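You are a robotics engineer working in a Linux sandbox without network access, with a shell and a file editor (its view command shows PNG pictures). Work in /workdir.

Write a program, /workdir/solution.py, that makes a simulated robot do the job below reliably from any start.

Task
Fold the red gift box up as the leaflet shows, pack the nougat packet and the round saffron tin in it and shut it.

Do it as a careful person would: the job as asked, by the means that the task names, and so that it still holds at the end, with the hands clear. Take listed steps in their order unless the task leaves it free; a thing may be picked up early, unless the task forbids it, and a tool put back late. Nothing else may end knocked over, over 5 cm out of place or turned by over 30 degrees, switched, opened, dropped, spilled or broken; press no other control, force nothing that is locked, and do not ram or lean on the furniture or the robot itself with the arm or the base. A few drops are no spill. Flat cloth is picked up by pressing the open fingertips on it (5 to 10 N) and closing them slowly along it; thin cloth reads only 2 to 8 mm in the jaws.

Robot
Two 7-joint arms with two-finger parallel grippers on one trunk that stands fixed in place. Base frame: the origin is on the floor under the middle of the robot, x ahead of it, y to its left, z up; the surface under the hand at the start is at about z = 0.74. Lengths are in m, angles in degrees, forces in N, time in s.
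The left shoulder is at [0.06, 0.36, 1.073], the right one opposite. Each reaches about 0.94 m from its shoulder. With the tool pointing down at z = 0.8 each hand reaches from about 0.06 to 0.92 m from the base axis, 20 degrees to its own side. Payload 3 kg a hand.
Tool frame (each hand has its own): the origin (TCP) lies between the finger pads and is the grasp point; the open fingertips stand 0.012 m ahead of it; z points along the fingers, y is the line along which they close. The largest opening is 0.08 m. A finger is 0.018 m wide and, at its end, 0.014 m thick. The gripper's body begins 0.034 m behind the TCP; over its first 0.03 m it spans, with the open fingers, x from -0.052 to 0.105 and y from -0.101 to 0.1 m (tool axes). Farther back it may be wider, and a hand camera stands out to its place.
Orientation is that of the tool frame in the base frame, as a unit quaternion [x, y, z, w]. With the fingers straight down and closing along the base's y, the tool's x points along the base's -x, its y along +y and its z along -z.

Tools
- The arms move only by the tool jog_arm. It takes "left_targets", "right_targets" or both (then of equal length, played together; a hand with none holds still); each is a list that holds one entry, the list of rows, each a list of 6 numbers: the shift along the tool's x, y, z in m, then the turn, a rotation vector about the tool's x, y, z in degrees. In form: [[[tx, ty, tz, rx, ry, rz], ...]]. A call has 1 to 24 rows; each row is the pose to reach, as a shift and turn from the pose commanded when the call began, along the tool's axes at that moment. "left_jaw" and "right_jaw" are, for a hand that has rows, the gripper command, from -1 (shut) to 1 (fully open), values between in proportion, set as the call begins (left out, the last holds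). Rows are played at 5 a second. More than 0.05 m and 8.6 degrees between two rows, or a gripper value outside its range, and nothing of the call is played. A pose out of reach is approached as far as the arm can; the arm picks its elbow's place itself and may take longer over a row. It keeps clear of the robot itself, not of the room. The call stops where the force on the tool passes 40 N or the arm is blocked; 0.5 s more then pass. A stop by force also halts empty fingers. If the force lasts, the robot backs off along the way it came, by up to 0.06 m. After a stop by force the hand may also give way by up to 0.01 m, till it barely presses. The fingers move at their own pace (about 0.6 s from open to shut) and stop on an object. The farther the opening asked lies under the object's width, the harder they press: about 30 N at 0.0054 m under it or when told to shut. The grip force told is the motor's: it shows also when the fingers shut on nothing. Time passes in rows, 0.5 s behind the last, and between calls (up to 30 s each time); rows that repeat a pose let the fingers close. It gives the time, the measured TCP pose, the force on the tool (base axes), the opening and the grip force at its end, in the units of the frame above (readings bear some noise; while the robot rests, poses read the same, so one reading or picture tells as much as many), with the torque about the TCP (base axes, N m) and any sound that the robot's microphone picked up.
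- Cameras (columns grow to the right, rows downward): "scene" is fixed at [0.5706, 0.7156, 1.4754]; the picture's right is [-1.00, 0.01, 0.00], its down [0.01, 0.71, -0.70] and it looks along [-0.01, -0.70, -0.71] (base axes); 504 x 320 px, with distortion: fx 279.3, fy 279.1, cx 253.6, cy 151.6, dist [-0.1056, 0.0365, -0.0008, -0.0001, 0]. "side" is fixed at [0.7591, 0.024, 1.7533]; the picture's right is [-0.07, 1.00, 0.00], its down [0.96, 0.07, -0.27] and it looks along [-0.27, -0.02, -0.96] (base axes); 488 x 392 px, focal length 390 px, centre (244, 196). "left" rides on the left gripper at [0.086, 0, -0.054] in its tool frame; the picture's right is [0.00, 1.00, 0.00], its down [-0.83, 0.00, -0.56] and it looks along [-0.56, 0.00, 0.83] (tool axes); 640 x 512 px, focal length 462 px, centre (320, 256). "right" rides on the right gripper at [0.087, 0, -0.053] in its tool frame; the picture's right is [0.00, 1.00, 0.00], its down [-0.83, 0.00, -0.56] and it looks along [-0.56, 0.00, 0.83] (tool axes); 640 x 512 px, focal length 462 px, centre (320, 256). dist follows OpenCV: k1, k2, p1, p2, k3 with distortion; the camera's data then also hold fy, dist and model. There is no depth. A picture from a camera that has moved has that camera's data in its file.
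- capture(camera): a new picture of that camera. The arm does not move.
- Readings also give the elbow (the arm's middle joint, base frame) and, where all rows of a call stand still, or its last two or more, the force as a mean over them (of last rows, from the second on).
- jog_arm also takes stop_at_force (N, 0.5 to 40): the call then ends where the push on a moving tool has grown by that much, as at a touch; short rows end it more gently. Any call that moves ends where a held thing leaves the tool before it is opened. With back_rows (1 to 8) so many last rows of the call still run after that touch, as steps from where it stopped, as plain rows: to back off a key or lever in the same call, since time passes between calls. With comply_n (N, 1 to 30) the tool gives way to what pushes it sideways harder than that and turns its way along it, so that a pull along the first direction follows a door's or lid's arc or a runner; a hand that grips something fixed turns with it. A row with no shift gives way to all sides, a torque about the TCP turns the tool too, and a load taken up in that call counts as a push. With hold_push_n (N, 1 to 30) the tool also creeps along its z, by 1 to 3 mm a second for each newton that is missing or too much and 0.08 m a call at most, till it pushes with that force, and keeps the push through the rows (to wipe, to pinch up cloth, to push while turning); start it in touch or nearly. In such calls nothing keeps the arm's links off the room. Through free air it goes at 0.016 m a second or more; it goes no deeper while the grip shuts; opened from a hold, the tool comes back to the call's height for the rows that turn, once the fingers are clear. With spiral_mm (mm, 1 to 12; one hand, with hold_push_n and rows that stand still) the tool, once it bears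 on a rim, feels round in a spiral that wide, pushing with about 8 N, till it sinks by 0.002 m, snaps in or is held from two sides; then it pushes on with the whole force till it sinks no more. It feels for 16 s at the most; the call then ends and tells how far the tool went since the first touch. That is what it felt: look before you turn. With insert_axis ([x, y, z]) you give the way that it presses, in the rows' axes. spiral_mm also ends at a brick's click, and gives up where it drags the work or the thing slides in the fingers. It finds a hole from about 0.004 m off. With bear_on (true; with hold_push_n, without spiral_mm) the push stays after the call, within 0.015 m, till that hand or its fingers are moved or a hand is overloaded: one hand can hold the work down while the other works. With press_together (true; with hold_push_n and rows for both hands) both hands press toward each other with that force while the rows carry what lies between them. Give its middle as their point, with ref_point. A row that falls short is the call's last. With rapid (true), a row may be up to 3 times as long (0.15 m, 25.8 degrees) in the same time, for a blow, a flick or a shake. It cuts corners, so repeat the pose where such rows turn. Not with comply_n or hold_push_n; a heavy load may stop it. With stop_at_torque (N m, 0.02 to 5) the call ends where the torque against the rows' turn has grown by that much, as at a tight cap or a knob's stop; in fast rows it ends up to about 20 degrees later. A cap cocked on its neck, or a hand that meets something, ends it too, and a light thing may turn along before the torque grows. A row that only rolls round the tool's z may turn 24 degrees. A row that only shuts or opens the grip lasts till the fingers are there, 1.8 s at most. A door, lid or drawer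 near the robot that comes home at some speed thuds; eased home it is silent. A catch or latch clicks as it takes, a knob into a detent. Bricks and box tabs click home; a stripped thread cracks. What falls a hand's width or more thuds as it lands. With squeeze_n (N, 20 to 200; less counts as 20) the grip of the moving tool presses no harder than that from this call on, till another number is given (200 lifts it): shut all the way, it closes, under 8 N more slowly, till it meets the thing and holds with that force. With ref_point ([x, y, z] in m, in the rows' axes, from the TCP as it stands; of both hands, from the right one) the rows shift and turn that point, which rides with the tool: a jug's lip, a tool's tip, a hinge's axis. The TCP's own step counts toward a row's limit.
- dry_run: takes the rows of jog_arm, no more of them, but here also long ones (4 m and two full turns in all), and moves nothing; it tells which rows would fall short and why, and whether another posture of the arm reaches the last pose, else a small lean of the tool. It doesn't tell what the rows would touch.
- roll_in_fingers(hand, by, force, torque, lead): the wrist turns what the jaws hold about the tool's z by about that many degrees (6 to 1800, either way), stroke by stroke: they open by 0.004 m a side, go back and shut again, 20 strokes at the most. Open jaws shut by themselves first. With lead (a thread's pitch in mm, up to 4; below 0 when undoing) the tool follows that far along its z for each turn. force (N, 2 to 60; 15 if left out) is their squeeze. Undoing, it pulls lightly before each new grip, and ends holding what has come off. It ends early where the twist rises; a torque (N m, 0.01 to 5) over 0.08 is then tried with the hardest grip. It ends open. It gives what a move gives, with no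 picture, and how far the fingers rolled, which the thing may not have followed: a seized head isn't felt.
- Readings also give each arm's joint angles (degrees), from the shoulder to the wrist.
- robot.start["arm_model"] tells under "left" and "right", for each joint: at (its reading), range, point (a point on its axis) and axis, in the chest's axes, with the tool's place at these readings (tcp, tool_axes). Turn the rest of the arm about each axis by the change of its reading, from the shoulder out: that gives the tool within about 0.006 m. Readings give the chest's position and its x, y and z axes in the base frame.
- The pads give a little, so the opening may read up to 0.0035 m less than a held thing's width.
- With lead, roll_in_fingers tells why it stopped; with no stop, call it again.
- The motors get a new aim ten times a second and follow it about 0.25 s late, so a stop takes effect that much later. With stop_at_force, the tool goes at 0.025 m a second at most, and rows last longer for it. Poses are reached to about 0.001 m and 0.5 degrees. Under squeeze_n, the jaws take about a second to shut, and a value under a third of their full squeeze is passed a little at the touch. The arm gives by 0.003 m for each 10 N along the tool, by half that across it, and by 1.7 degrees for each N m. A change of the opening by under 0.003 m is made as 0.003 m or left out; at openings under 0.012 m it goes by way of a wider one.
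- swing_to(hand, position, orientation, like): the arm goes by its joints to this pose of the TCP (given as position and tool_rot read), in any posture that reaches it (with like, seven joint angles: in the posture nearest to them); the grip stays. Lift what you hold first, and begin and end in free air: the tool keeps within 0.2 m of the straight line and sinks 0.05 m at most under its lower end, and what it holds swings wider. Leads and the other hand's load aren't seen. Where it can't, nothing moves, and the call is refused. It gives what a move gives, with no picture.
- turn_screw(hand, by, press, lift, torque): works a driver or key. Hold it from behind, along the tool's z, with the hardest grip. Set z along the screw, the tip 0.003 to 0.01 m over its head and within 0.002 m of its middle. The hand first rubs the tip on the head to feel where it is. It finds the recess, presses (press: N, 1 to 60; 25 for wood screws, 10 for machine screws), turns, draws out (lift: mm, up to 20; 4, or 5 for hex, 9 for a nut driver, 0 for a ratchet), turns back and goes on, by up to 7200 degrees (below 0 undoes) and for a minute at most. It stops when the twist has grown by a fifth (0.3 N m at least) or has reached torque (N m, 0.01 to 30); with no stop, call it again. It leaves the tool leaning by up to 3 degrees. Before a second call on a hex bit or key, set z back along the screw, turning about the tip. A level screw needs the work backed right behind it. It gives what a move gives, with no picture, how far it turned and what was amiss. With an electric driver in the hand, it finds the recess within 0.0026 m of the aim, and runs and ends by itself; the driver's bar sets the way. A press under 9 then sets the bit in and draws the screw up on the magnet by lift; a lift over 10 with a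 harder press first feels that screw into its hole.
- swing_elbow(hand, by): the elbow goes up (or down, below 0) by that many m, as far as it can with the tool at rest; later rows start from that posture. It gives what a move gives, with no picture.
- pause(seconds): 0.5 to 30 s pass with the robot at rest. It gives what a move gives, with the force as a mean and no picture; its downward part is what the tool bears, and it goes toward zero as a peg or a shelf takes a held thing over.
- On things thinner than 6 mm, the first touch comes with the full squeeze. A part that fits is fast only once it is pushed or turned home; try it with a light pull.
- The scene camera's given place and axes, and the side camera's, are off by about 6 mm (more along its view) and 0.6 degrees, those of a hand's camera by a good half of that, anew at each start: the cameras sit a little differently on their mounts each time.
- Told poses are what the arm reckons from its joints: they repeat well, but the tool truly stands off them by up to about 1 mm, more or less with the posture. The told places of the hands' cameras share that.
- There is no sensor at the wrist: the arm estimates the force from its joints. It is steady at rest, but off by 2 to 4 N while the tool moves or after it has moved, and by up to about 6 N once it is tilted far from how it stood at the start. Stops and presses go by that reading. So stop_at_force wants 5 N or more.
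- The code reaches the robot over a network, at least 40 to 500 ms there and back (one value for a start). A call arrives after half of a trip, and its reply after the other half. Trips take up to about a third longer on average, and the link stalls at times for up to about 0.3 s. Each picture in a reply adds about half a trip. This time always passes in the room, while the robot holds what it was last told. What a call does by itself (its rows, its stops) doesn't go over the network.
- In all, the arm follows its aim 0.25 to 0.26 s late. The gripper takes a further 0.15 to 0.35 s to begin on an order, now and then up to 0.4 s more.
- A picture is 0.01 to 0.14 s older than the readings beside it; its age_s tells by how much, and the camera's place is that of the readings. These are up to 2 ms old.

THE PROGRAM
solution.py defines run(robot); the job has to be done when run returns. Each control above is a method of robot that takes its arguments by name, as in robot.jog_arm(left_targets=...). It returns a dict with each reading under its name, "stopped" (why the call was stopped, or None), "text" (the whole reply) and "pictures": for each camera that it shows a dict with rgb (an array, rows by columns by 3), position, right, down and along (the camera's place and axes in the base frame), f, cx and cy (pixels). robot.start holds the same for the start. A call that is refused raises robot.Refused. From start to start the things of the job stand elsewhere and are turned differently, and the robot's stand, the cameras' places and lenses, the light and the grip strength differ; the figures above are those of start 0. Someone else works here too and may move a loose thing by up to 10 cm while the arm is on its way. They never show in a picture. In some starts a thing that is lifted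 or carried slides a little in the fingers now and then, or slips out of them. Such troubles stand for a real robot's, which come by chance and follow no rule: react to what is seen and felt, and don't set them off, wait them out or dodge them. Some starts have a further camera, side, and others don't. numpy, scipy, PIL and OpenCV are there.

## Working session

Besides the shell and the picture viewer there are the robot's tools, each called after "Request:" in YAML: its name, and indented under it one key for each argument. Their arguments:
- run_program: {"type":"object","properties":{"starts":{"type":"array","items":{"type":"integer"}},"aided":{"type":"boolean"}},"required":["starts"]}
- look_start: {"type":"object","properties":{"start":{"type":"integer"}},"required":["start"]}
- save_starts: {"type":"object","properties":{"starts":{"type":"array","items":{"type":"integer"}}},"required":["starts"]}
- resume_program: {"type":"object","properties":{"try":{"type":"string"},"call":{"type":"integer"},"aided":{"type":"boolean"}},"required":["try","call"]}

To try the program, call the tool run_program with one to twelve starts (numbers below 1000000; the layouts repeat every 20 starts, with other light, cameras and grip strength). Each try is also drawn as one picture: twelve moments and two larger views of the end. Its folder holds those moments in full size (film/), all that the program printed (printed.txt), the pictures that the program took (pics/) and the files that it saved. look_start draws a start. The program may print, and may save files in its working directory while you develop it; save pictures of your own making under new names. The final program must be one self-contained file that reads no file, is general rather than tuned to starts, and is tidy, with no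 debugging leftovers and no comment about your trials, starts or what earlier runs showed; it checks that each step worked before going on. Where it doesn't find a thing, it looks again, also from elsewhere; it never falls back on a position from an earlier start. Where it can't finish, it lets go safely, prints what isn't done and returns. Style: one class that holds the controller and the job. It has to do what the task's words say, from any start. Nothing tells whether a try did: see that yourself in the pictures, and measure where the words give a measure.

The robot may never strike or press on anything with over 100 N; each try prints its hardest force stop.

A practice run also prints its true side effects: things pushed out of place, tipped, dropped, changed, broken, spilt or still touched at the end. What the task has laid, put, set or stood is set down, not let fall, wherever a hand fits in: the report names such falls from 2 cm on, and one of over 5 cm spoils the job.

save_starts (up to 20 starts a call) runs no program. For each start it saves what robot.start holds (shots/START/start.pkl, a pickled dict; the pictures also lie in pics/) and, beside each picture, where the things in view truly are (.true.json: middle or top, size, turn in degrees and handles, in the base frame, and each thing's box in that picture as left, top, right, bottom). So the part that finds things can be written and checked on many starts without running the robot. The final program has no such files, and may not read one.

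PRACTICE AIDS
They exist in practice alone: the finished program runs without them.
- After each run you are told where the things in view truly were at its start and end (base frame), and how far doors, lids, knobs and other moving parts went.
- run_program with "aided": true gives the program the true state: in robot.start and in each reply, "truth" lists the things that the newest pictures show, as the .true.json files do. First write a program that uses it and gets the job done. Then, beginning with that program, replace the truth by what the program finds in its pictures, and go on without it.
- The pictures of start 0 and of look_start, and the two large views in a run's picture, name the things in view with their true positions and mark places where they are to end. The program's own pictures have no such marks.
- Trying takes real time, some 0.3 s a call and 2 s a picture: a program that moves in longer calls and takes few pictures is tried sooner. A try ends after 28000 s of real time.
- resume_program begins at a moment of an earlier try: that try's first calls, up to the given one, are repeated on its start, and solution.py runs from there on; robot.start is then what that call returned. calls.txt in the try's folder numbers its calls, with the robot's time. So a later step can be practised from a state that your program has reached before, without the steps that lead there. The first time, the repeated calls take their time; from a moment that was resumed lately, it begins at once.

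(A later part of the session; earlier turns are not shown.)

```bash
cd /workdir; cat job.py | sed -n 860,1260p
```

```text
                        "an ear does not stay folded in")
        self.stop_pressing(-hand)
        self.set_elbow(hand)
        self.hold_panel(hand)

    def straighten_walls(self):
        """Pushes the front and the back wall upright again, as the ears have levered them out."""
        def tips(y, z, face=1):
            return self.pose((-40, y, z), fingers_down(-90), (-HALF_FINGER * face, 0, TIP))

        self.set_elbow(LEFT)
        self.go(LEFT, self.pose((-150, -70, 110), fingers_down(-90)), jaw=0)
        self.refit()
        self.go(LEFT, tips(-105, 100), tips(-105, 38))
        self.go(LEFT, tips(-91, 38), tips(-59, 38), step=6)
        self.go(LEFT, tips(-72, 38), step=1.5)
        self.go(LEFT, tips(-90, 100), tips(-70, 260), tips(185, 260, -1), tips(185, 180, -1))
        self.go(LEFT, tips(130, 185, -1), tips(100, 195, -1), tips(30, 195, -1), step=12)
        self.go(LEFT, tips(90, 195, -1), step=5)
        self.go(LEFT, tips(100, 260, -1), self.pose((-230, -20, 260), fingers_down(-90)),
                self.pose((-230, -20, 130), fingers_down(-90)))

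    # ---- Side walls ----

    def click_tabs(self, hand, astride):
        """Presses on a doubled side wall with the palm till it clicks, or gives way under the palm.

        Tight jaws bring the tabs over their slots, loose ones let the inner half slide down.
        """
        before = self.clicks
        for jaw in (7, 5, 8, 5, 8, 5, 8):
            for newtons in (None, 15, 28, 28):
                if self.clicks > before or self.measured(hand)[0][2] < astride[0][2] - 9:
                    return
                with suppress(Stopped):
                    if newtons:
                        self.set_jaw(hand, None, rows=8, hold_push_n=newtons, bear_on=True)
                    else:
                        self.go(hand, *[astride] * 8, jaw=jaw)

    def fold_side_wall(self, hand):
        """Raises a side panel, rolls its inner half over the ears and clicks its tabs home."""
        rotation = fingers_down(-90)

        def finger(x, z, jaw=0, y=-3):
            return self.pose((hand * x, y, z), rotation, (0, hand * (THICK + jaw / 2), TIP))

        def curling(outer, inner, jaw):
            x, z = ((86, 1) + 61.5 * np.array(cos_sin(outer)) + 5 * np.array(cos_sin(outer + inner / 2))
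                    + 38 * np.array(cos_sin(outer + inner)) + cos_sin(outer + inner - 90))
            return finger(x, z, jaw)

        def astride(x, z):
            return self.pose((hand * x, -3, z), rotation)

        self.go(hand, finger(220, 130, y=-20), jaw=0)
        self.refit(PANEL_EDGES[PANEL_EDGES[:, 0] * hand > 0])
        self.go(hand, finger(220, 60, y=-20))
        if hand == LEFT:
            self.set_elbow(hand)
        self.lift_edge(hand, rotation, (hand * 150, -20), (hand, 0), 62, top=80)
        for jaw, angles in ((0, ((5, 78), (20, 70), (30, 66), (40, 62))), (14, ((50, 60),)),
                            (28, ((62, 58),)), (42, ((75, 60),)), (52, ((88, 68), (90, 80), (90, 90)))):
            self.go(hand, *[curling(outer, inner, jaw) for outer, inner in angles], jaw=jaw, step=12)
        for angle in (10, 35, 55, 70, 82):
            c, s = cos_sin(angle)
            jaw = 7.5 + 44 * c
            self.go(hand, *[astride(88 - jaw / 2, max(65 - 46 * s, 21))] * 2, jaw=jaw, step=8,
                    squeeze_n=20)
        self.click_tabs(hand, astride(84, 21))
        self.go(hand, *[astride(84, 21)] * 4, astride(84, 125), jaw=24)
        self.swing(hand, self.pose((hand * 170, -40, 140), rotation))

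    def lock_side_wall(self, hand):
        before = self.clicks
        self.insist(hand, partial(self.fold_side_wall, hand), lambda: self.clicks > before,
                    "the tabs of a side wall do not click in")

    def fold_left_wall(self):
        self.stop_pressing(RIGHT)
        self.refit()
        self.pinch_front(RIGHT)
        self.lock_side_wall(LEFT)

    def fold_right_wall(self):
        self.pinch_front(LEFT)
        self.release_front(RIGHT)
        self.slide_by_front(FOR_RIGHT_WALL)
        self.set_elbow(LEFT)
        self.lock_side_wall(RIGHT)
        self.slide_by_front(FOR_PACKING)
        self.release_front(LEFT)

    # ---- Packing ----

    def find_gift(self, gift):
        """Looks down on the table beside the box, from one place after another."""
        for x, y in ((470, -190), (600, -170), (520, -360), (370, -200), (500, -20)):
            self.go(RIGHT, (np.array([x, y, 330.0]), fingers_down(180, -20)), jaw=68)
            contrast, place = self.spot(*self.look(RIGHT), gift, (x - 20, y), 250, (BOARD / 2,))
            if contrast > 0.1:
                return place
        raise Trouble(f"the {gift.name} is not to be seen")

    def sight_gift(self, gift, near, floors):
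        """Place of a gift under the right hand, with the view that shows it."""
        view, = self.look(RIGHT)
        contrast, place = self.spot(view, gift, near, 40, floors)
        if contrast < gift.contrast:
            raise Trouble(f"the {gift.name} is no longer where it was")
        return place, view

    def take_gift(self, gift):
        def over(z):
            return self.pose((gift.off_middle, 0, floor + 9 + z), fingers_down(0, 5), frame=place)

        place, floor = self.find_gift(gift), BOARD
        self.go(RIGHT, over(150), over(90))
        place, view = self.sight_gift(gift, place, np.arange(0, 13, 1.5))
        beside = to_base(place, grid(range(-20, 21, 5), (-36, 36), BOARD / 2))
        floor = BOARD * (1 - self.sample(view, view["mat"], beside).mean())
        self.go(RIGHT, over(60), over(32))
        place, _ = self.sight_gift(gift, place, floor + np.arange(-3, 4, 1.5))
        self.go(RIGHT, over(28))
        self.go(RIGHT, over(0), stop_at_force=8)
        self.set_jaw(RIGHT, 0, rows=6, squeeze_n=20)
        self.go(RIGHT, over(35), step=20, carrying=True)
        if not self.holds(gift):
            raise Slipped(f"the {gift.name} is not between the fingers")

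    def holds(self, gift):
        return abs(self.opening(RIGHT) - gift.width) < 5

    def put_gift(self, gift):
        x, y = np.subtract(gift.slot, (0, gift.off_middle))

        def tips(x, y, z):
            return self.pose((x, y, z), about_y(gift.roll) @ fingers_down(-90, 5))

        self.go(RIGHT, tips(245, -25, 65), tips(170, -25, 95), tips(x, y - 10, 95), tips(x, y, 80),
                tips(x, y, gift.tips_z + 22), step=25, carrying=True)
        with suppress(Stopped):
            self.go(RIGHT, tips(x, y, gift.tips_z), stop_at_force=8, carrying=True)
        self.set_jaw(RIGHT, self.opening(RIGHT) + 4.5, rows=4)
        self.go(RIGHT, tips(x, y, 75), step=20)

    def locate_box(self):
        """Finds the folded box by its foot, looking again from higher up where that is needed."""
        known = self.box
        for corner in ((105, -85, 135), (140, -100, 260)):
            self.go(RIGHT, self.pose(corner, fingers_down(-45), frame=known))
            views = self.look(RIGHT)
            match, self.box = self.search(views, FOOT, FOOT[:3], known[2] + np.arange(-45, 46, 3))
            if match > 0.5 and self.fit_box(views, FOOT_EDGES, 0.5) > 25:
                return
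        raise Trouble("the box is not to be seen")

    def return_box(self):
        """Slides the box back to its place for packing if it has been pushed away from there."""
        off = np.subtract(self.box, FOR_PACKING)
        if np.hypot(*off[:2]) > 20 or abs(off[2]) > 8:
            self.go(RIGHT, self.pose((200, -60, 200), fingers_down(-90)))
            self.rise(LEFT, 270)
            self.go(LEFT, self.at_front_wall(LEFT, -70, 270, 170))
            self.pinch_front(LEFT)
            self.slide_by_front(FOR_PACKING)
            self.release_front(LEFT)

    def packed(self, gift):
        """Whether the right hand, looking in over the front wall, sees a gift on the box's floor."""
        self.go(RIGHT, self.pose((0, -25, 130), fingers_down(-90, -5)))
        contrast, place = self.spot(*self.look(RIGHT), gift, self.box, 80, np.arange(CARD, 25, 2))
        x, y, _ = to_frame(self.box, at_height(place[:2], 0))
        return contrast > gift.contrast and abs(x) < 62 and abs(y) < 36

    def set_down(self, gift):
        """Lowers a gift that the right hand holds onto whatever is under it, and leaves it there."""
        if self.holds(gift):
            with suppress(Stopped):
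                self.go(RIGHT, self.shifted(RIGHT, (0, 0, 18 - self.aim[RIGHT][0][2])), stop_at_force=8)
            self.set_jaw(RIGHT, gift.width + 5, rows=4)
        self.rise(RIGHT, 190)

    def make_room(self):
        """Sets the tin aside if it lies where a finger has to go down beside the packet."""
        nougat, tin = self.find_gift(NOUGAT), self.find_gift(TIN)
        along, across, _ = to_frame(nougat, at_height(tin[:2], 0))
        if abs(along - NOUGAT.off_middle) < 42 and abs(across) < 82:
            self.take_gift(TIN._replace(yaws=(nougat[2] % 180 + 90,)))
            position, rotation = self.aim[RIGHT]
            aside = to_base(nougat, (along, np.copysign(92, across), position[2]))
            self.go(RIGHT, (aside, rotation), step=20, carrying=True)
            self.set_down(TIN)

    def pack(self, gift):
        for _ in range(6):
            try:
                if gift is NOUGAT:
                    self.make_room()
                self.take_gift(gift)
                self.put_gift(gift)
            except Trouble as trouble:
                print(f"Looking again: {trouble}")
                self.set_down(gift)
            self.locate_box()
            self.return_box()
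            if self.packed(gift):
                return
        raise Trouble(f"the {gift.name} does not get into the box")

    # ---- The lid ----

    def fold_wing(self, hand):
        """The rear finger sweeps a wing forward, then both fingers crease it against the lid."""
        rotation = mirrored(hand, 0, 55)

        def sweeping(angle, radius, gap=0):
            c, s = cos_sin(angle)
            off = 1 + gap
            return self.pose((hand * (78 + radius * c + off * s), 55 - radius * s + off * c, 121), rotation,
                             (-9, hand * (24 + np.interp(angle, (70, 110), (THICK, 0))), TIP))

        def tips(x, y, z=121):
            return self.pose((hand * x, y, z), rotation, (-9, 0, TIP))

        self.go(hand, self.pose((hand * 230, -20, 150), rotation), jaw=48)
        self.set_elbow(hand)
        self.go(hand, self.pose((hand * 220, 105, 130), rotation), sweeping(0, 75, 14), sweeping(0, 36, 14))
        self.go(hand, *[sweeping(angle, np.interp(angle, (0, 65, 135), (36, 42, 34)))
                        for angle in range(0, 136, 15)], step=10)
        for jaw in (32, 22, 10):
            self.go(hand, *[tips(54, 56.5 - jaw / 2)] * 2, jaw=jaw, squeeze_n=20)
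        self.wait(5)
        self.go(hand, tips(54, 51.5), tips(54, 50), tips(60, 46), tips(100, 46, 131), jaw=40, step=8)
        self.go(hand, self.pose((hand * 170, 20, 170), rotation))

    def wing_folded(self, hand):
        self.go(hand, self.pose((hand * 150, -40, 240), mirrored(hand, 0, 10)))
        return self.bare(hand, grid(hand * np.arange(102, 123, 4), 54, range(115, 141, 5)))

    def fold_wings(self):
        def fold(hand):
            self.insist(hand, partial(self.fold_wing, hand), partial(self.wing_folded, hand),
                        "a wing of the lid does not stay folded")

        self.pinch_front(RIGHT)
        fold(LEFT)
        self.hold_rim(LEFT)
        self.release_front(RIGHT)
        fold(RIGHT)

    @staticmethod
    def on_tuck(lid, tuck, distance):
        """Point of the tuck flap, for the lid's angle from upright and the flap's angle to the lid."""
        (c1, s1), (c2, s2) = cos_sin(lid), cos_sin(lid + tuck)
        return np.array([10, 56.5 - 110 * s1 - distance * s2, 63 + 110 * c1 + distance * c2])

    def fold_tuck(self):
        """Bends the tuck flap forward between the fingers, then creases it with the palm."""
        def gripping(lid, tuck, distance=35):
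            return self.pose(self.on_tuck(lid, tuck, distance), about_x(lid + tuck) @ fingers_down(0),
                             (0, 0, 0))

        def palming(lid, tuck, shift=(0, 0, 0)):
            return self.pose(self.on_tuck(lid, tuck, 54) + shift,
                             about_x(max(0, lid + tuck - 90)) @ fingers_down(0), (0, 40, -34))

        self.go(RIGHT, self.pose((170, 20, 270), fingers_down(0, 25)), gripping(0, 0, 85), gripping(0, 0),
                jaw=60)
        self.set_jaw(RIGHT, 20, rows=2)
        self.set_jaw(RIGHT, 0, rows=4, squeeze_n=20)
        if not self.holds_card(RIGHT):
            raise Trouble("the tuck flap is not between the fingers")
        self.go(RIGHT, *[gripping(-tuck / 4, tuck) for tuck in (10, 20, 30, 40, *[50] * 10)])
        self.go(RIGHT, *[gripping(-12.5, 50)] * 3, palming(-3, 25, (0, -22, 15)), jaw=80)
        self.go(RIGHT, palming(-5, 35), palming(-8, 50), palming(-14, 70), palming(-18, 90),
                palming(-20, 108), palming(-20, 125), step=10)
        self.wait(5)
        self.go(RIGHT, palming(-15, 105), palming(-8, 80), palming(-8, 80, (0, 0, 65)), step=15)

    def tuck_folded(self):
        """Whether the right hand sees the tuck flap reach forward from the top of the lid."""
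        self.go(RIGHT, self.pose((10, 70, 235), fingers_down(0)), jaw=56)
        flap = np.array([self.on_tuck(-10, 71, distance) for distance in range(22, 41, 3)])
        card, _ = self.shows(*self.look(RIGHT), flap + grid(range(-72, -63, 2), 0, 0))
        return card.mean() > 0.5

    def close_lid(self):
        """Wedges lid and tuck flap between the fingers and leads the flap in behind the front wall."""
        def rear_tip(point, jaw, roll=0):
            return self.pose(point, about_x(roll) @ fingers_down(0), (0, -jaw / 2, TIP))

        def astride(lid):
            roll = max(lid - 31, 0)
            behind, before = np.tan(np.radians([lid - roll, 62 - lid + roll]))
            depth = 28 / (behind + before)
            off = about_x(roll) @ (0, 1 + depth * behind, -depth)
            return rear_tip(self.on_tuck(lid, 0, 0) + off, 30, roll)

        def on_lid(lid, jaw, roll=0):
            return rear_tip(self.on_tuck(lid, 0, -27) + (0, 0, 1), jaw, roll)

        self.go(RIGHT, rear_tip((10, 95, 225), 46, -12), jaw=46)
        self.go(RIGHT, rear_tip((10, 95, 162), 46, -12), step=8)
        self.go(RIGHT, *[rear_tip((10, 77, 162), 30, -12)] * 3, jaw=30, squeeze_n=20)
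        self.go(RIGHT, *[astride(lid) for lid in (0, 7)], step=6)
        self.stop_pressing(LEFT)
        self.go(RIGHT, *[astride(lid) for lid in (15, 23, 31, 40, 49, 58, 66)], step=8)
        self.go(RIGHT, on_lid(68, 30, 24), on_lid(71, 30, 14), step=4, turn=5)
        self.go(RIGHT, *[on_lid(73, 46, 6)] * 2, on_lid(76, 46), jaw=46)
        self.go(RIGHT, *[on_lid(lid, 46) for lid in (80, 84, 87, 89)], step=2)
        self.go(RIGHT, self.shifted(RIGHT, (0, 0, 60)), step=8)

    def press_lid_home(self):
        def over(z):
            return self.pose((10, -36, 64 + z), fingers_down(0))

        self.go(RIGHT, over(70), over(10), jaw=0, step=15)
        self.press(RIGHT, over, 13)
        self.wait(4)
        self.go(RIGHT, over(10), over(65), step=20)

    def is_shut(self):
        """Whether no card stands up over the box's top or out before its front wall."""
        self.rise(RIGHT, 200)
        self.locate_box()
        self.go(RIGHT, self.pose((120, -75, 180), fingers_down(0, 15)), jaw=80)
        view, = self.look(RIGHT)
        above = grid(-78, range(-50, -9, 5), range(74, 85, 5))
        before = grid(range(-50, 51, 10), range(-71, -64, 3), (15, 25))
        return all(self.shows(view, points)[0].mean() < 0.15 for points in (above, before))

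    def shut_box(self):
        self.insist(RIGHT, self.fold_tuck, self.tuck_folded, "the tuck flap does not stay folded")
        self.close_lid()
        self.insist(RIGHT, self.press_lid_home, self.is_shut, "the lid does not stay shut")

    # ---- The job ----

    def begin_box(self):
        """Fetches the blank and folds its front wall, starting anew if the blank has shifted."""
        for _ in range(3):
            self.fetch_blank()
            upright = {hand: (self.aim[hand], self.reading[NAME[hand] + "_joint angles"]) for hand in NAME}
            try:
                self.pin_blank()
                self.fold_front_wall()
                return
            except Trouble as trouble:
                print(f"Looking again: {trouble}")
            self.go(RIGHT, self.shifted(RIGHT, (0, -40, 20)), self.shifted(RIGHT, (0, -50, 120)))
            self.rise(LEFT, 200)
            for hand in (RIGHT, LEFT):
                self.swing(hand, *upright[hand])
        raise Trouble("the front wall does not come up")

    def fold_back_wall(self):
        self.raise_back_wall()
        self.crease_back_wall()

    def fold_all_ears(self):
        self.turn_for_ears()
        self.fold_ears(LEFT)
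        self.fold_ears(RIGHT)
        self.straighten_walls()

    def clear_hands(self):
        """Lets go of whatever card the hands hold and lifts them off the box."""
        for hand in NAME:
            with suppress(Trouble, self.robot.Refused):
                self.set_jaw(hand, self.opening(hand) + 30, rows=4)
                self.rise(hand, 250)

    def work(self):
        steps = (("fold up the front wall", self.begin_box),
                 ("fold up the back wall", self.fold_back_wall),
                 ("fold in the ears", self.fold_all_ears),
                 ("fold and lock the left wall", self.fold_left_wall),
                 ("fold and lock the right wall", self.fold_right_wall),
                 ("pack the nougat packet", partial(self.pack, NOUGAT)),
                 ("pack the saffron tin", partial(self.pack, TIN)),
                 ("fold the wings of the lid", self.fold_wings),
                 ("shut the lid", self.shut_box))
        for number, (_, step) in enumerate(steps):
            try:
                step()
            except (Trouble, self.robot.Refused) as trouble:
                print(f"Stopped: {trouble}. Not done: {'; '.join(what for what, _ in steps[number:])}.")
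                break
        else:
            print("The box is folded, packed and shut.")
        self.clear_hands()


def run(robot):
    GiftBoxJob(robot).work()
```

```bash
cd /workdir; W=330 dev/lg.sh 100_5 420 434; cat dev/lg.sh
```

```text
#420 locate_box:1010 r p[105 -85 147] F[1 -1 -1] w54
#421 pause locate_box:1011
#422 locate_box:1011 right match 0.74 fit 67 [490.6 213.3 -90. ] [+2 -2 +0] F=9
#423 packed:1030 r p[-1 -23 143] F[2 -1 -1] w54 [+2 -2 +0] tuck=3 LFe=90 RFe=90 LBe=90 RBe=90 Lo=90 Lt=90 Li=89 Ro=90 Rt=94 Ri=85 nou[-28 3 12] rou[28 -4 11]
#424 pause packed:1031
#425 packed:1031 right spot 0.69 [486.6 186.2 180. ] [0.4 -1.2]
#426 pinch_front:653 r p[45 -63 51] F[2 -1 -1] w40
#427 pinch_front:655 r p[45 -57 51] F[1 1 -2] w16
#428 pinch_front:656 r p[45 -57 51] F[1 1 -2] w10
#429 pinch_front:657 r p[45 -56 51] F[2 1 -1] w2 >> stopped in row 1 (right hand): the force on the tool passed its limit at 40 N (the readings are from after the stop); the commanded pose is now the measured one [+2 -1 +0] tuck=3 LFe=90 RFe=90 LBe=90 RBe=90 Lo=90 Lt=90 Li=89 Ro=90 Rt=94 Ri=85 nou[-28 4 12] rou[29 -4 11] TROUBLE
#430 clear_hands:1230 l p[-167 -71 130] F[1 -1 1] w58
#431 rise:301 l p[-167 -71 250] F[0 0 0] w58
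#432 clear_hands:1230 r p[45 -57 51] F[1 1 -1] w32
#433 rise:301 r p[45 -57 250] F[2 0 0] w32
#!/bin/bash
# lg.sh RUN_START FROM TO [grep -v pattern]
r=${1%%_*}; s=${1#*_}
sed -E 's/jog_a //; s/ q4 [-0-9]+ q6 [-0-9]+ q7 [-0-9]+//g; s/LFe=(89|9[01]) RFe=(89|9[01]) LBe=90 RBe=90 Lo=90 Lt=(89|9[01]) Li=(89|9[01]) Ro=90 Rt=(89|9[01]) Ri=(89|9[01])//; s/F=(89|9[01]) B=(89|9[01])//' /workdir/runs/$(printf %03d $r)_start$s/log.txt | paste -sd' ' | sed 's/  */ /g; s/ #/\n#/g; s/ == [^#]*/\n/g' | awk -v a=$2 -v b=$3 '{n=substr($1,2)+0} n>=a&&n<=b' | grep -v -E "${4:-zzzz}" | sed -E 's/ \| / /g; s/\[ /[/g; s/captu //' | cut -c1-${W:-150}
```

```bash
cd /workdir; grep -h -E "^STOP" runs/09[3-9]_*/printed.txt runs/100_*/printed.txt | sed -E "s/:[0-9]+//g" | cut -c1-170 | awk '{$2=""; print}' | sort | uniq -c | sort -rn | head -40; W=400 dev/lg.sh 100_3 163 168; W=400 dev/lg.sh 100_3 338 346; W=400 dev/lg.sh 100_5 120 126;  W=400 dev/lg.sh 100_17 155 160
```

```text
      8 STOP  ['take_gift', 'pack'] stopped in row 1 (right hand): the force on the tool changed by as much as was asked; the
      5 STOP  ['drag_blank', 'fetch_blank'] stopped in row 6 (left hand): the force on the tool passed its limit at 40 N (the readings
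      2 STOP  ['lift_edge', 'fold_front_wall', 'begin_box'] stopped in row 3 (left hand): the force on the tool passed its limit at 40 N (the readings
      2 STOP  ['click_tabs', 'fold_side_wall', 'insist'] stopped in row 3 (left hand): the force on the tool passed its limit at 40 N (the readings
      1 STOP  ['take_gift', 'pack'] stopped in row 1 (right hand): the force on the tool passed its limit at 40 N (the reading
      1 STOP  ['set_elbow', 'turn_for_ears'] stopped (right hand): the force on the tool passed its limit at 40 N (the readings are fro
      1 STOP  ['put_gift', 'pack'] stopped in row 1 (right hand): the force on the tool changed by as much as was asked; the
      1 STOP  ['pinch_front', 'fold_wings'] stopped in row 1 (right hand): the force on the tool passed its limit at 40 N (the reading
      1 STOP  ['lift_edge', 'fold_front_wall'] stopped in row 6 (left hand): the force on the tool passed its limit at 40 N (the readings
      1 STOP  ['lift_edge', 'fold_front_wall'] stopped in row 4 (left hand): the force on the tool passed its limit at 40 N (the readings
      1 STOP  ['lift_edge', 'fold_front_wall'] stopped in row 3 (left hand): the force on the tool passed its limit at 40 N (the readings
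      1 STOP  ['lift_edge', 'fold_front_wall'] stopped in row 10 (left hand): the force on the tool passed its limit at 40 N (the reading
      1 STOP  ['fold_side_wall', 'fold_left_wall'] stopped in row 5 (left hand): the force on the tool passed its limit at 40 N (the readings
      1 STOP  ['fold_front_wall'] stopped in row 4 (left hand): the force on the tool passed its limit at 40 N (the readings
      1 STOP  ['feel_mat', 'drag_blank', 'fetch_blank'] stopped in row 7 (left hand): the force on the tool passed its limit at 40 N (the readings
      1 STOP  ['drag_blank', 'fetch_blank'] stopped in row 4 (right hand): the force on the tool passed its limit at 40 N (the reading
      1 STOP  ['drag_blank', 'fetch_blank'] stopped in row 20 (left hand): the force on the tool passed its limit at 40 N (the reading
      1 STOP  ['drag_blank', 'fetch_blank'] stopped in row 2 (left hand): the force on the tool passed its limit at 40 N (the readings
      1 STOP  ['drag_blank', 'fetch_blank'] stopped in row 19 (left hand): the force on the tool passed its limit at 40 N (the reading
      1 STOP  ['drag_blank', 'fetch_blank'] stopped in row 14 (left hand): the force on the tool passed its limit at 40 N (the reading
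      1 STOP  ['drag_blank', 'fetch_blank'] stopped in row 10 (left hand): the force on the tool passed its limit at 40 N (the reading
      1 STOP  ['drag_blank', 'fetch_blank'] stopped in row 1 (left hand): the force on the tool passed its limit at 40 N (the readings
      1 STOP  ['close_lid', 'shut_box'] stopped in row 2 (right hand): the force on the tool passed its limit at 45 N (the reading
      1 STOP  ['click_tabs', 'fold_side_wall', 'insist'] stopped in row 5 (right hand): the force on the tool passed its limit at 40 N (the reading
      1 STOP  ['click_tabs', 'fold_side_wall', 'fold_right_wall'] stopped in row 4 (right hand): the force on the tool passed its limit at 40 N (the reading
      1 STOP  ['click_tabs', 'fold_side_wall', 'fold_right_wall'] stopped in row 3 (right hand): the force on the tool passed its limit at 40 N (the reading
      1 STOP  ['click_tabs', 'fold_side_wall', 'fold_left_wall'] stopped in row 2 (left hand): the force on the tool passed its limit at 40 N (the readings
#163 bare:438 left shows card 0.00 mat 0.98 edge 0.14
#164 crease_back_wall:793 l p[-31 -70 282] F[0 0 0] w30
#165 swing set_elbow:279 l p[-29 -70 283] F[1 -1 -1] w30 >> stopped (right hand): the force on the tool passed its limit at 40 N (the readings are from after the stop); the commanded pose is now the measured one [+2 +2 +0] F=85 B=89 LBe=-25 RBe=-11
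#166 turn_for_ears:801 l p[-29 -64 53] F[1 -1 -2] w40
#167 turn_for_ears:802 l p[-29 -60 52] F[-1 0 0] w40
#168 turn_for_ears:803 l p[-29 -60 53] F[-1 0 0] w2 [+3 -7 +0] F=91 B=86 LBe=-25 RBe=-11
#338 fold_side_wall:927 r p[81 -2 33] F[-1 -2 5] w13 [+2 -0 +0] LFe=90 RFe=90 LBe=90 RBe=90 Lo=90 Lt=93 Li=87 Ro=90 Rt=37 Ri=133
#339 click_tabs:898 r p[84 -3 32] F[2 0 4] w6 >> stopped in row 4 (right hand): the held thing left the tool; the commanded pose is now the measured one [+0 -1 +0] LFe=90 RFe=90 LBe=90 RBe=90 Lo=90 Lt=93 Li=87 Ro=90 Rt=53 Ri=126
#340 click_tabs:898 l p[-46 -55 50] F[4 0 7] w2
#341 click_tabs:898 r p[84 -3 34] F[-1 0 2] w7 [+0 -1 +0] LFe=90 RFe=90 LBe=90 RBe=90 Lo=90 Lt=93 Li=87 Ro=90 Rt=51 Ri=127
#342 click_tabs:896 r p[84 -2 32] F[4 -2 15] w7 [+1 +0 +0] LFe=90 RFe=90 LBe=90 RBe=90 Lo=90 Lt=93 Li=87 Ro=90 Rt=56 Ri=123
#343 click_tabs:896 r p[84 -2 31] F[1 1 3] w6 >> stopped in row 5 (right hand): the force on the tool passed its limit at 40 N (the readings are from after the stop); the commanded pose is now the measured one [-0 +0 +0] LFe=90 RFe=90 LBe=90 RBe=90 Lo=90 Lt=93 Li=87 Ro=90 Rt=69 Ri=111
#344 click_tabs:896 l p[-47 -55 50] F[1 -1 6] w2
#345 click_tabs:896 r p[82 -1 30] F[9 -10 29] w8 >> heard: click, click [-0 +0 +0] LFe=90 RFe=90 LBe=90 RBe=90 Lo=90 Lt=93 Li=87 Ro=90 Rt=90 Ri=89
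#346 fold_side_wall:930 r p[84 -2 121] F[2 2 1] w24
#120 feel_edge:689 r p[27 -129 12] F[1 -5 -1] w0 [+1 +1 +1]
#121 feel_edge:689 r p[27 -129 12] F[2 -7 0] w0
#122 feel_edge:689 r p[27 -129 12] F[2 -9 0] w0 felt -1.8 low 0.2 [+1 +1 +1]
#123 lift_edge:719 r p[27 -127 13] F[1 0 -2] w0 >> stopped in row 3 (left hand): the force on the tool passed its limit at 40 N (the readings are from after the stop); the commanded pose is now the measured one [+1 +4 +1]
#124 lift_edge:719 l p[0 44 16] F[-2 1 21] w60
#125 lift_edge:730 r p[27 -141 77] F[1 -1 -2] w0
#126 feel_edge:684 r p[27 -140 17] F[1 -1 -2] w0
#155 feel_edge:689 r p[27 -131 13] F[0 -2 0] w0
#156 feel_edge:689 r p[27 -131 13] F[0 -2 0] w0
#157 feel_edge:689 r p[27 -130 13] F[0 -6 1] w0 [+0 +1 -0] felt +0.4 low 0.1 [+0 +1 -0]
#158 lift_edge:719 r p[27 -130 13] F[1 2 -2] w0 >> stopped in row 3 (left hand): the force on the tool passed its limit at 40 N (the readings are from after the stop); the commanded pose is now the measured one [+1 +2 +1]
#159 lift_edge:719 l p[0 42 17] F[-6 -2 20] w60
#160 lift_edge:730 r p[27 -142 77] F[-1 1 -3] w0
```

```bash
cd /workdir; cat dev/h.py; ls runs/100_start5; sed -n 425,434p runs/100_start5/calls.txt | cut -c1-400
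```

```text
"""Practice harness: logs the job against the truth, saves states for resuming."""
import sys,pickle,glob,os,time,traceback
sys.path.insert(0,'/workdir')
import numpy as np
import job
from job import *
np.set_printoptions(precision=1,suppress=True,linewidth=220)
SHORT={'front wall':'F','back wall':'B','lid':'lid','tuck flap':'tuck','left front ear':'LFe','right front ear':'RFe','left back ear':'LBe','right back ear':'RBe','left outer wall':'Lo','left wall top':'Lt','left inner wall':'Li','right outer wall':'Ro','right wall top':'Rt','right inner wall':'Ri','left lid wing':'Lw','right lid wing':'Rw'}
class Spy:
    def __init__(s,r): s.r=r; s.start=r.start; s.n=0; s.truth={}; s.now={}; s.Refused=r.Refused; s.see(r.start); s.worst=[999,0,0]
    def see(s,r):
        if 'truth' in r: s.now={t['name']:t for t in r['truth']}; s.truth.update(s.now)
    def __getattr__(s,k):
        f=getattr(s.r,k)
        def g(**a):
            r=f(**a); s.n+=1; s.see(r); s.after(k,a,r); return r
        return g
class Dev(GiftBoxJob):
    verbose=True
    def __init__(s,robot,resume=None,at=None,box=None):
        spy=Spy(robot); spy.after=s.after; s.said=None; s.out=open('log.txt','w')
        if resume:
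            st=pickle.load(open('/workdir/runs/%03d_start%d/state_%03d.pkl'%resume,'rb')); s.__dict__.update(dict(clicks=0,leaflet=ACROSS*0+800),**st); s.robot=spy; spy.n=at or resume[2]
            if at: s.reading=robot.start; s.aim={h:s.measured(h) for h in NAME}; s.box=s.box if box is None else box
        else: super().__init__(spy)
    def log(s,*a): print(*a,file=s.out,flush=True)
    def say(s,*a): s.log(*a); print(*a)
    def state(s):
        b=s.robot.truth.get('red gift box'); o=''
        if b and s.box is not None:
            e=to_frame(s.box,np.array(b['centre'])*1000-TABLE); o='[%+.0f %+.0f %+.0f%s] '%(e[0],e[1],wrapped(b['yaw']-s.box[2]),' tilt%d'%b['tilt'] if b['tilt'] else '')
        for k,v in SHORT.items():
            t=s.robot.truth.get('red gift box '+k)
            if t and abs(t['now'])>2.5: o+='%s=%.0f '%(v,t['now'])
        for k in('nougat packet','round saffron tin'):
            t=s.robot.truth.get(k)
            if t and s.box is not None and getattr(s,'items',0): o+='%s%s%s '%(k[:3],to_frame(s.box,np.array(t['centre'])*1000-TABLE).round().astype(int),'tilt%d'%t['tilt'] if t.get('tilt') else '')
        return o
    def find_gift(s,g): s.items=1; return super().find_gift(g)
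    def spot(s,v,g,*a):
        r=super().spot(v,g,*a); t=s.robot.truth.get('round saffron tin' if g is TIN or g.name==TIN.name else g.name)
        s.log('   spot %.2f'%r[0],np.array(r[1]),t and np.array(t['centre'][:2])*1000-r[1][:2]); return r
    def after(s,k,a,r):
        f=sys._getframe(2); names=[]
        while f and len(names)<3:
            if f.f_code.co_filename.endswith('job.py') and f.f_code.co_name not in('move','go','set_jaw','look','wait','<listcomp>'): names.append('%s:%d'%(f.f_code.co_name,f.f_lineno))
            f=f.f_back
        o='#%d %s %s'%(s.robot.n,k[:5],names[0] if names else '')
        if k=='capture': o+=' '+a['camera']
        else:
            s.reading=r
            for h in NAME:
                if NAME[h]+'_targets' in a or a.get('hand')==NAME[h]:
                    q=r[NAME[h]+'_joint angles']; F=s.force(h) if s.box is not None else np.zeros(3)
                    o+=' | %s p%s F%s w%.0f q4 %.0f q6 %.0f q7 %.0f'%(NAME[h][0],to_frame((0,0,0) if s.box is None else s.box,s.measured(h)[0]).round().astype(int),F.round().astype(int),s.opening(h),q[3],q[5],q[6])
            for l in r['text'].split('\n'):
                if not l.startswith(('t:','left_','right_','chest','left joints','right joints','stops so far')): o+='\n   >> '+l[:250]
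            if r['stopped'] and 'left the tool' not in r['stopped']: print('STOP',s.robot.n,names,r['stopped'][:90])
        st=s.state()
        if st!=s.said: o+='\n      '+st
        s.said=st; s.log(o)
    def mark(s,tag):
        pickle.dump({k:v for k,v in s.__dict__.items() if k not in('robot','out')},open('state_%03d.pkl'%s.robot.n,'wb'))
        (s.say if tag=='end' else s.log)('== %d t%.0f %s %s'%(s.robot.n,s.reading['t'],tag,s.state()))
    def fit_box(s,*a,**k):
        n=super().fit_box(*a,**k); s.log('   fit',n,np.array(s.box),s.state()[:14],*['%s %s'%(c[0],np.r_[e[:3],e[3:]*10]) for c,e in s.mount_error.items() if k.get('calibrate')]); return n
    def locate_leaflet(s):
        super().locate_leaflet(); s.log('   leaflet',s.leaflet[::8].astype(int),'goal',s.route()[-1])
    def search(s,*a):
        r=super().search(*a); s.log('   match %.2f'%r[0]); return r
    def feel_edge(s,hand,finger,outward,expected):
        r=super().feel_edge(hand,finger,outward,expected); s.log('   felt %+.1f low %.1f'%(r[0]-expected,r[1]),s.state()[:14]); return r
    def shows(s,v,P):
        r=super().shows(v,P); s.log('   shows card %.2f mat %.2f edge %.2f'%(r[0].mean(),r[1].mean(),(1-r[0]-r[1]).max(axis=0).mean())); return r
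    def whole(s,skip=0):
        ok=s.steps(*['begin_box','raise_back_wall','crease_back_wall','turn_for_ears',('fold_ears',LEFT),('fold_ears',RIGHT),'straighten_walls','fold_left_wall','fold_right_wall',('pack',NOUGAT),('pack',TIN),'fold_wings','shut_box'][skip:])
        s.clear_hands(); s.mark('end')
    fine=()
    def move(s,ways,**k):
        f=sys._getframe(1)
        while f.f_code.co_name in('go','set_jaw'): f=f.f_back
        if f.f_code.co_name not in s.fine: return super().move(ways,**k)
        for ps in zip(*ways.values()): super().move({h:[p] for h,p in zip(ways,ps)},**k)
    def steps(s,*steps):
        for st in steps:
            name,*args=st if isinstance(st,tuple) else (st,)
            try: getattr(s,name)(*args)
            except Trouble as e: s.say('TROUBLE',name,e); return False
            s.mark(name+''.join(' %s'%(getattr(a,'name',a),) for a in args))
        return True
calls.txt
film
film.png
log.txt
pics
printed.txt
solution.py
state_150.pkl
state_184.pkl
state_191.pkl
state_201.pkl
state_228.pkl
state_255.pkl
state_267.pkl
state_318.pkl
state_372.pkl
state_402.pkl
state_425.pkl
state_433.pkl
425 711.0 s capture
426 715.6 s jog_arm
427 717.0 s jog_arm
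428 718.6 s jog_arm
429 719.8 s jog_arm
430 721.9 s jog_arm
431 723.5 s jog_arm
432 725.3 s jog_arm
433 727.5 s jog_arm
```

```bash
cd /workdir; cat runs/0[5-9]*/log.txt runs/100*/log.txt 2>/dev/null | grep -E "^ +>>" | sed -E 's/[0-9]+(\.[0-9]+)?/N/g; s/(left|right) hand/H/g' | cut -c1-260 | sort | uniq -c | sort -rn | head -40
```

```text
     58    >> heard: click, click
     49    >> stopped in row N (H): the force on the tool passed its limit at N N (the readings are from after the stop); the commanded pose is now the measured one
     44    >> stopped in row N (H): the held thing left the tool; the commanded pose is now the measured one
      9    >> stopped in row N (H): the force on the tool changed by as much as was asked; the commanded pose now lies on the row's line, as far along as the tool got
      3    >> H out of reach, approached as far as the arm can: row N
      1    >> stopped (H): the force on the tool passed its limit at N N (the readings are from after the stop); the commanded pose is now the measured one
```

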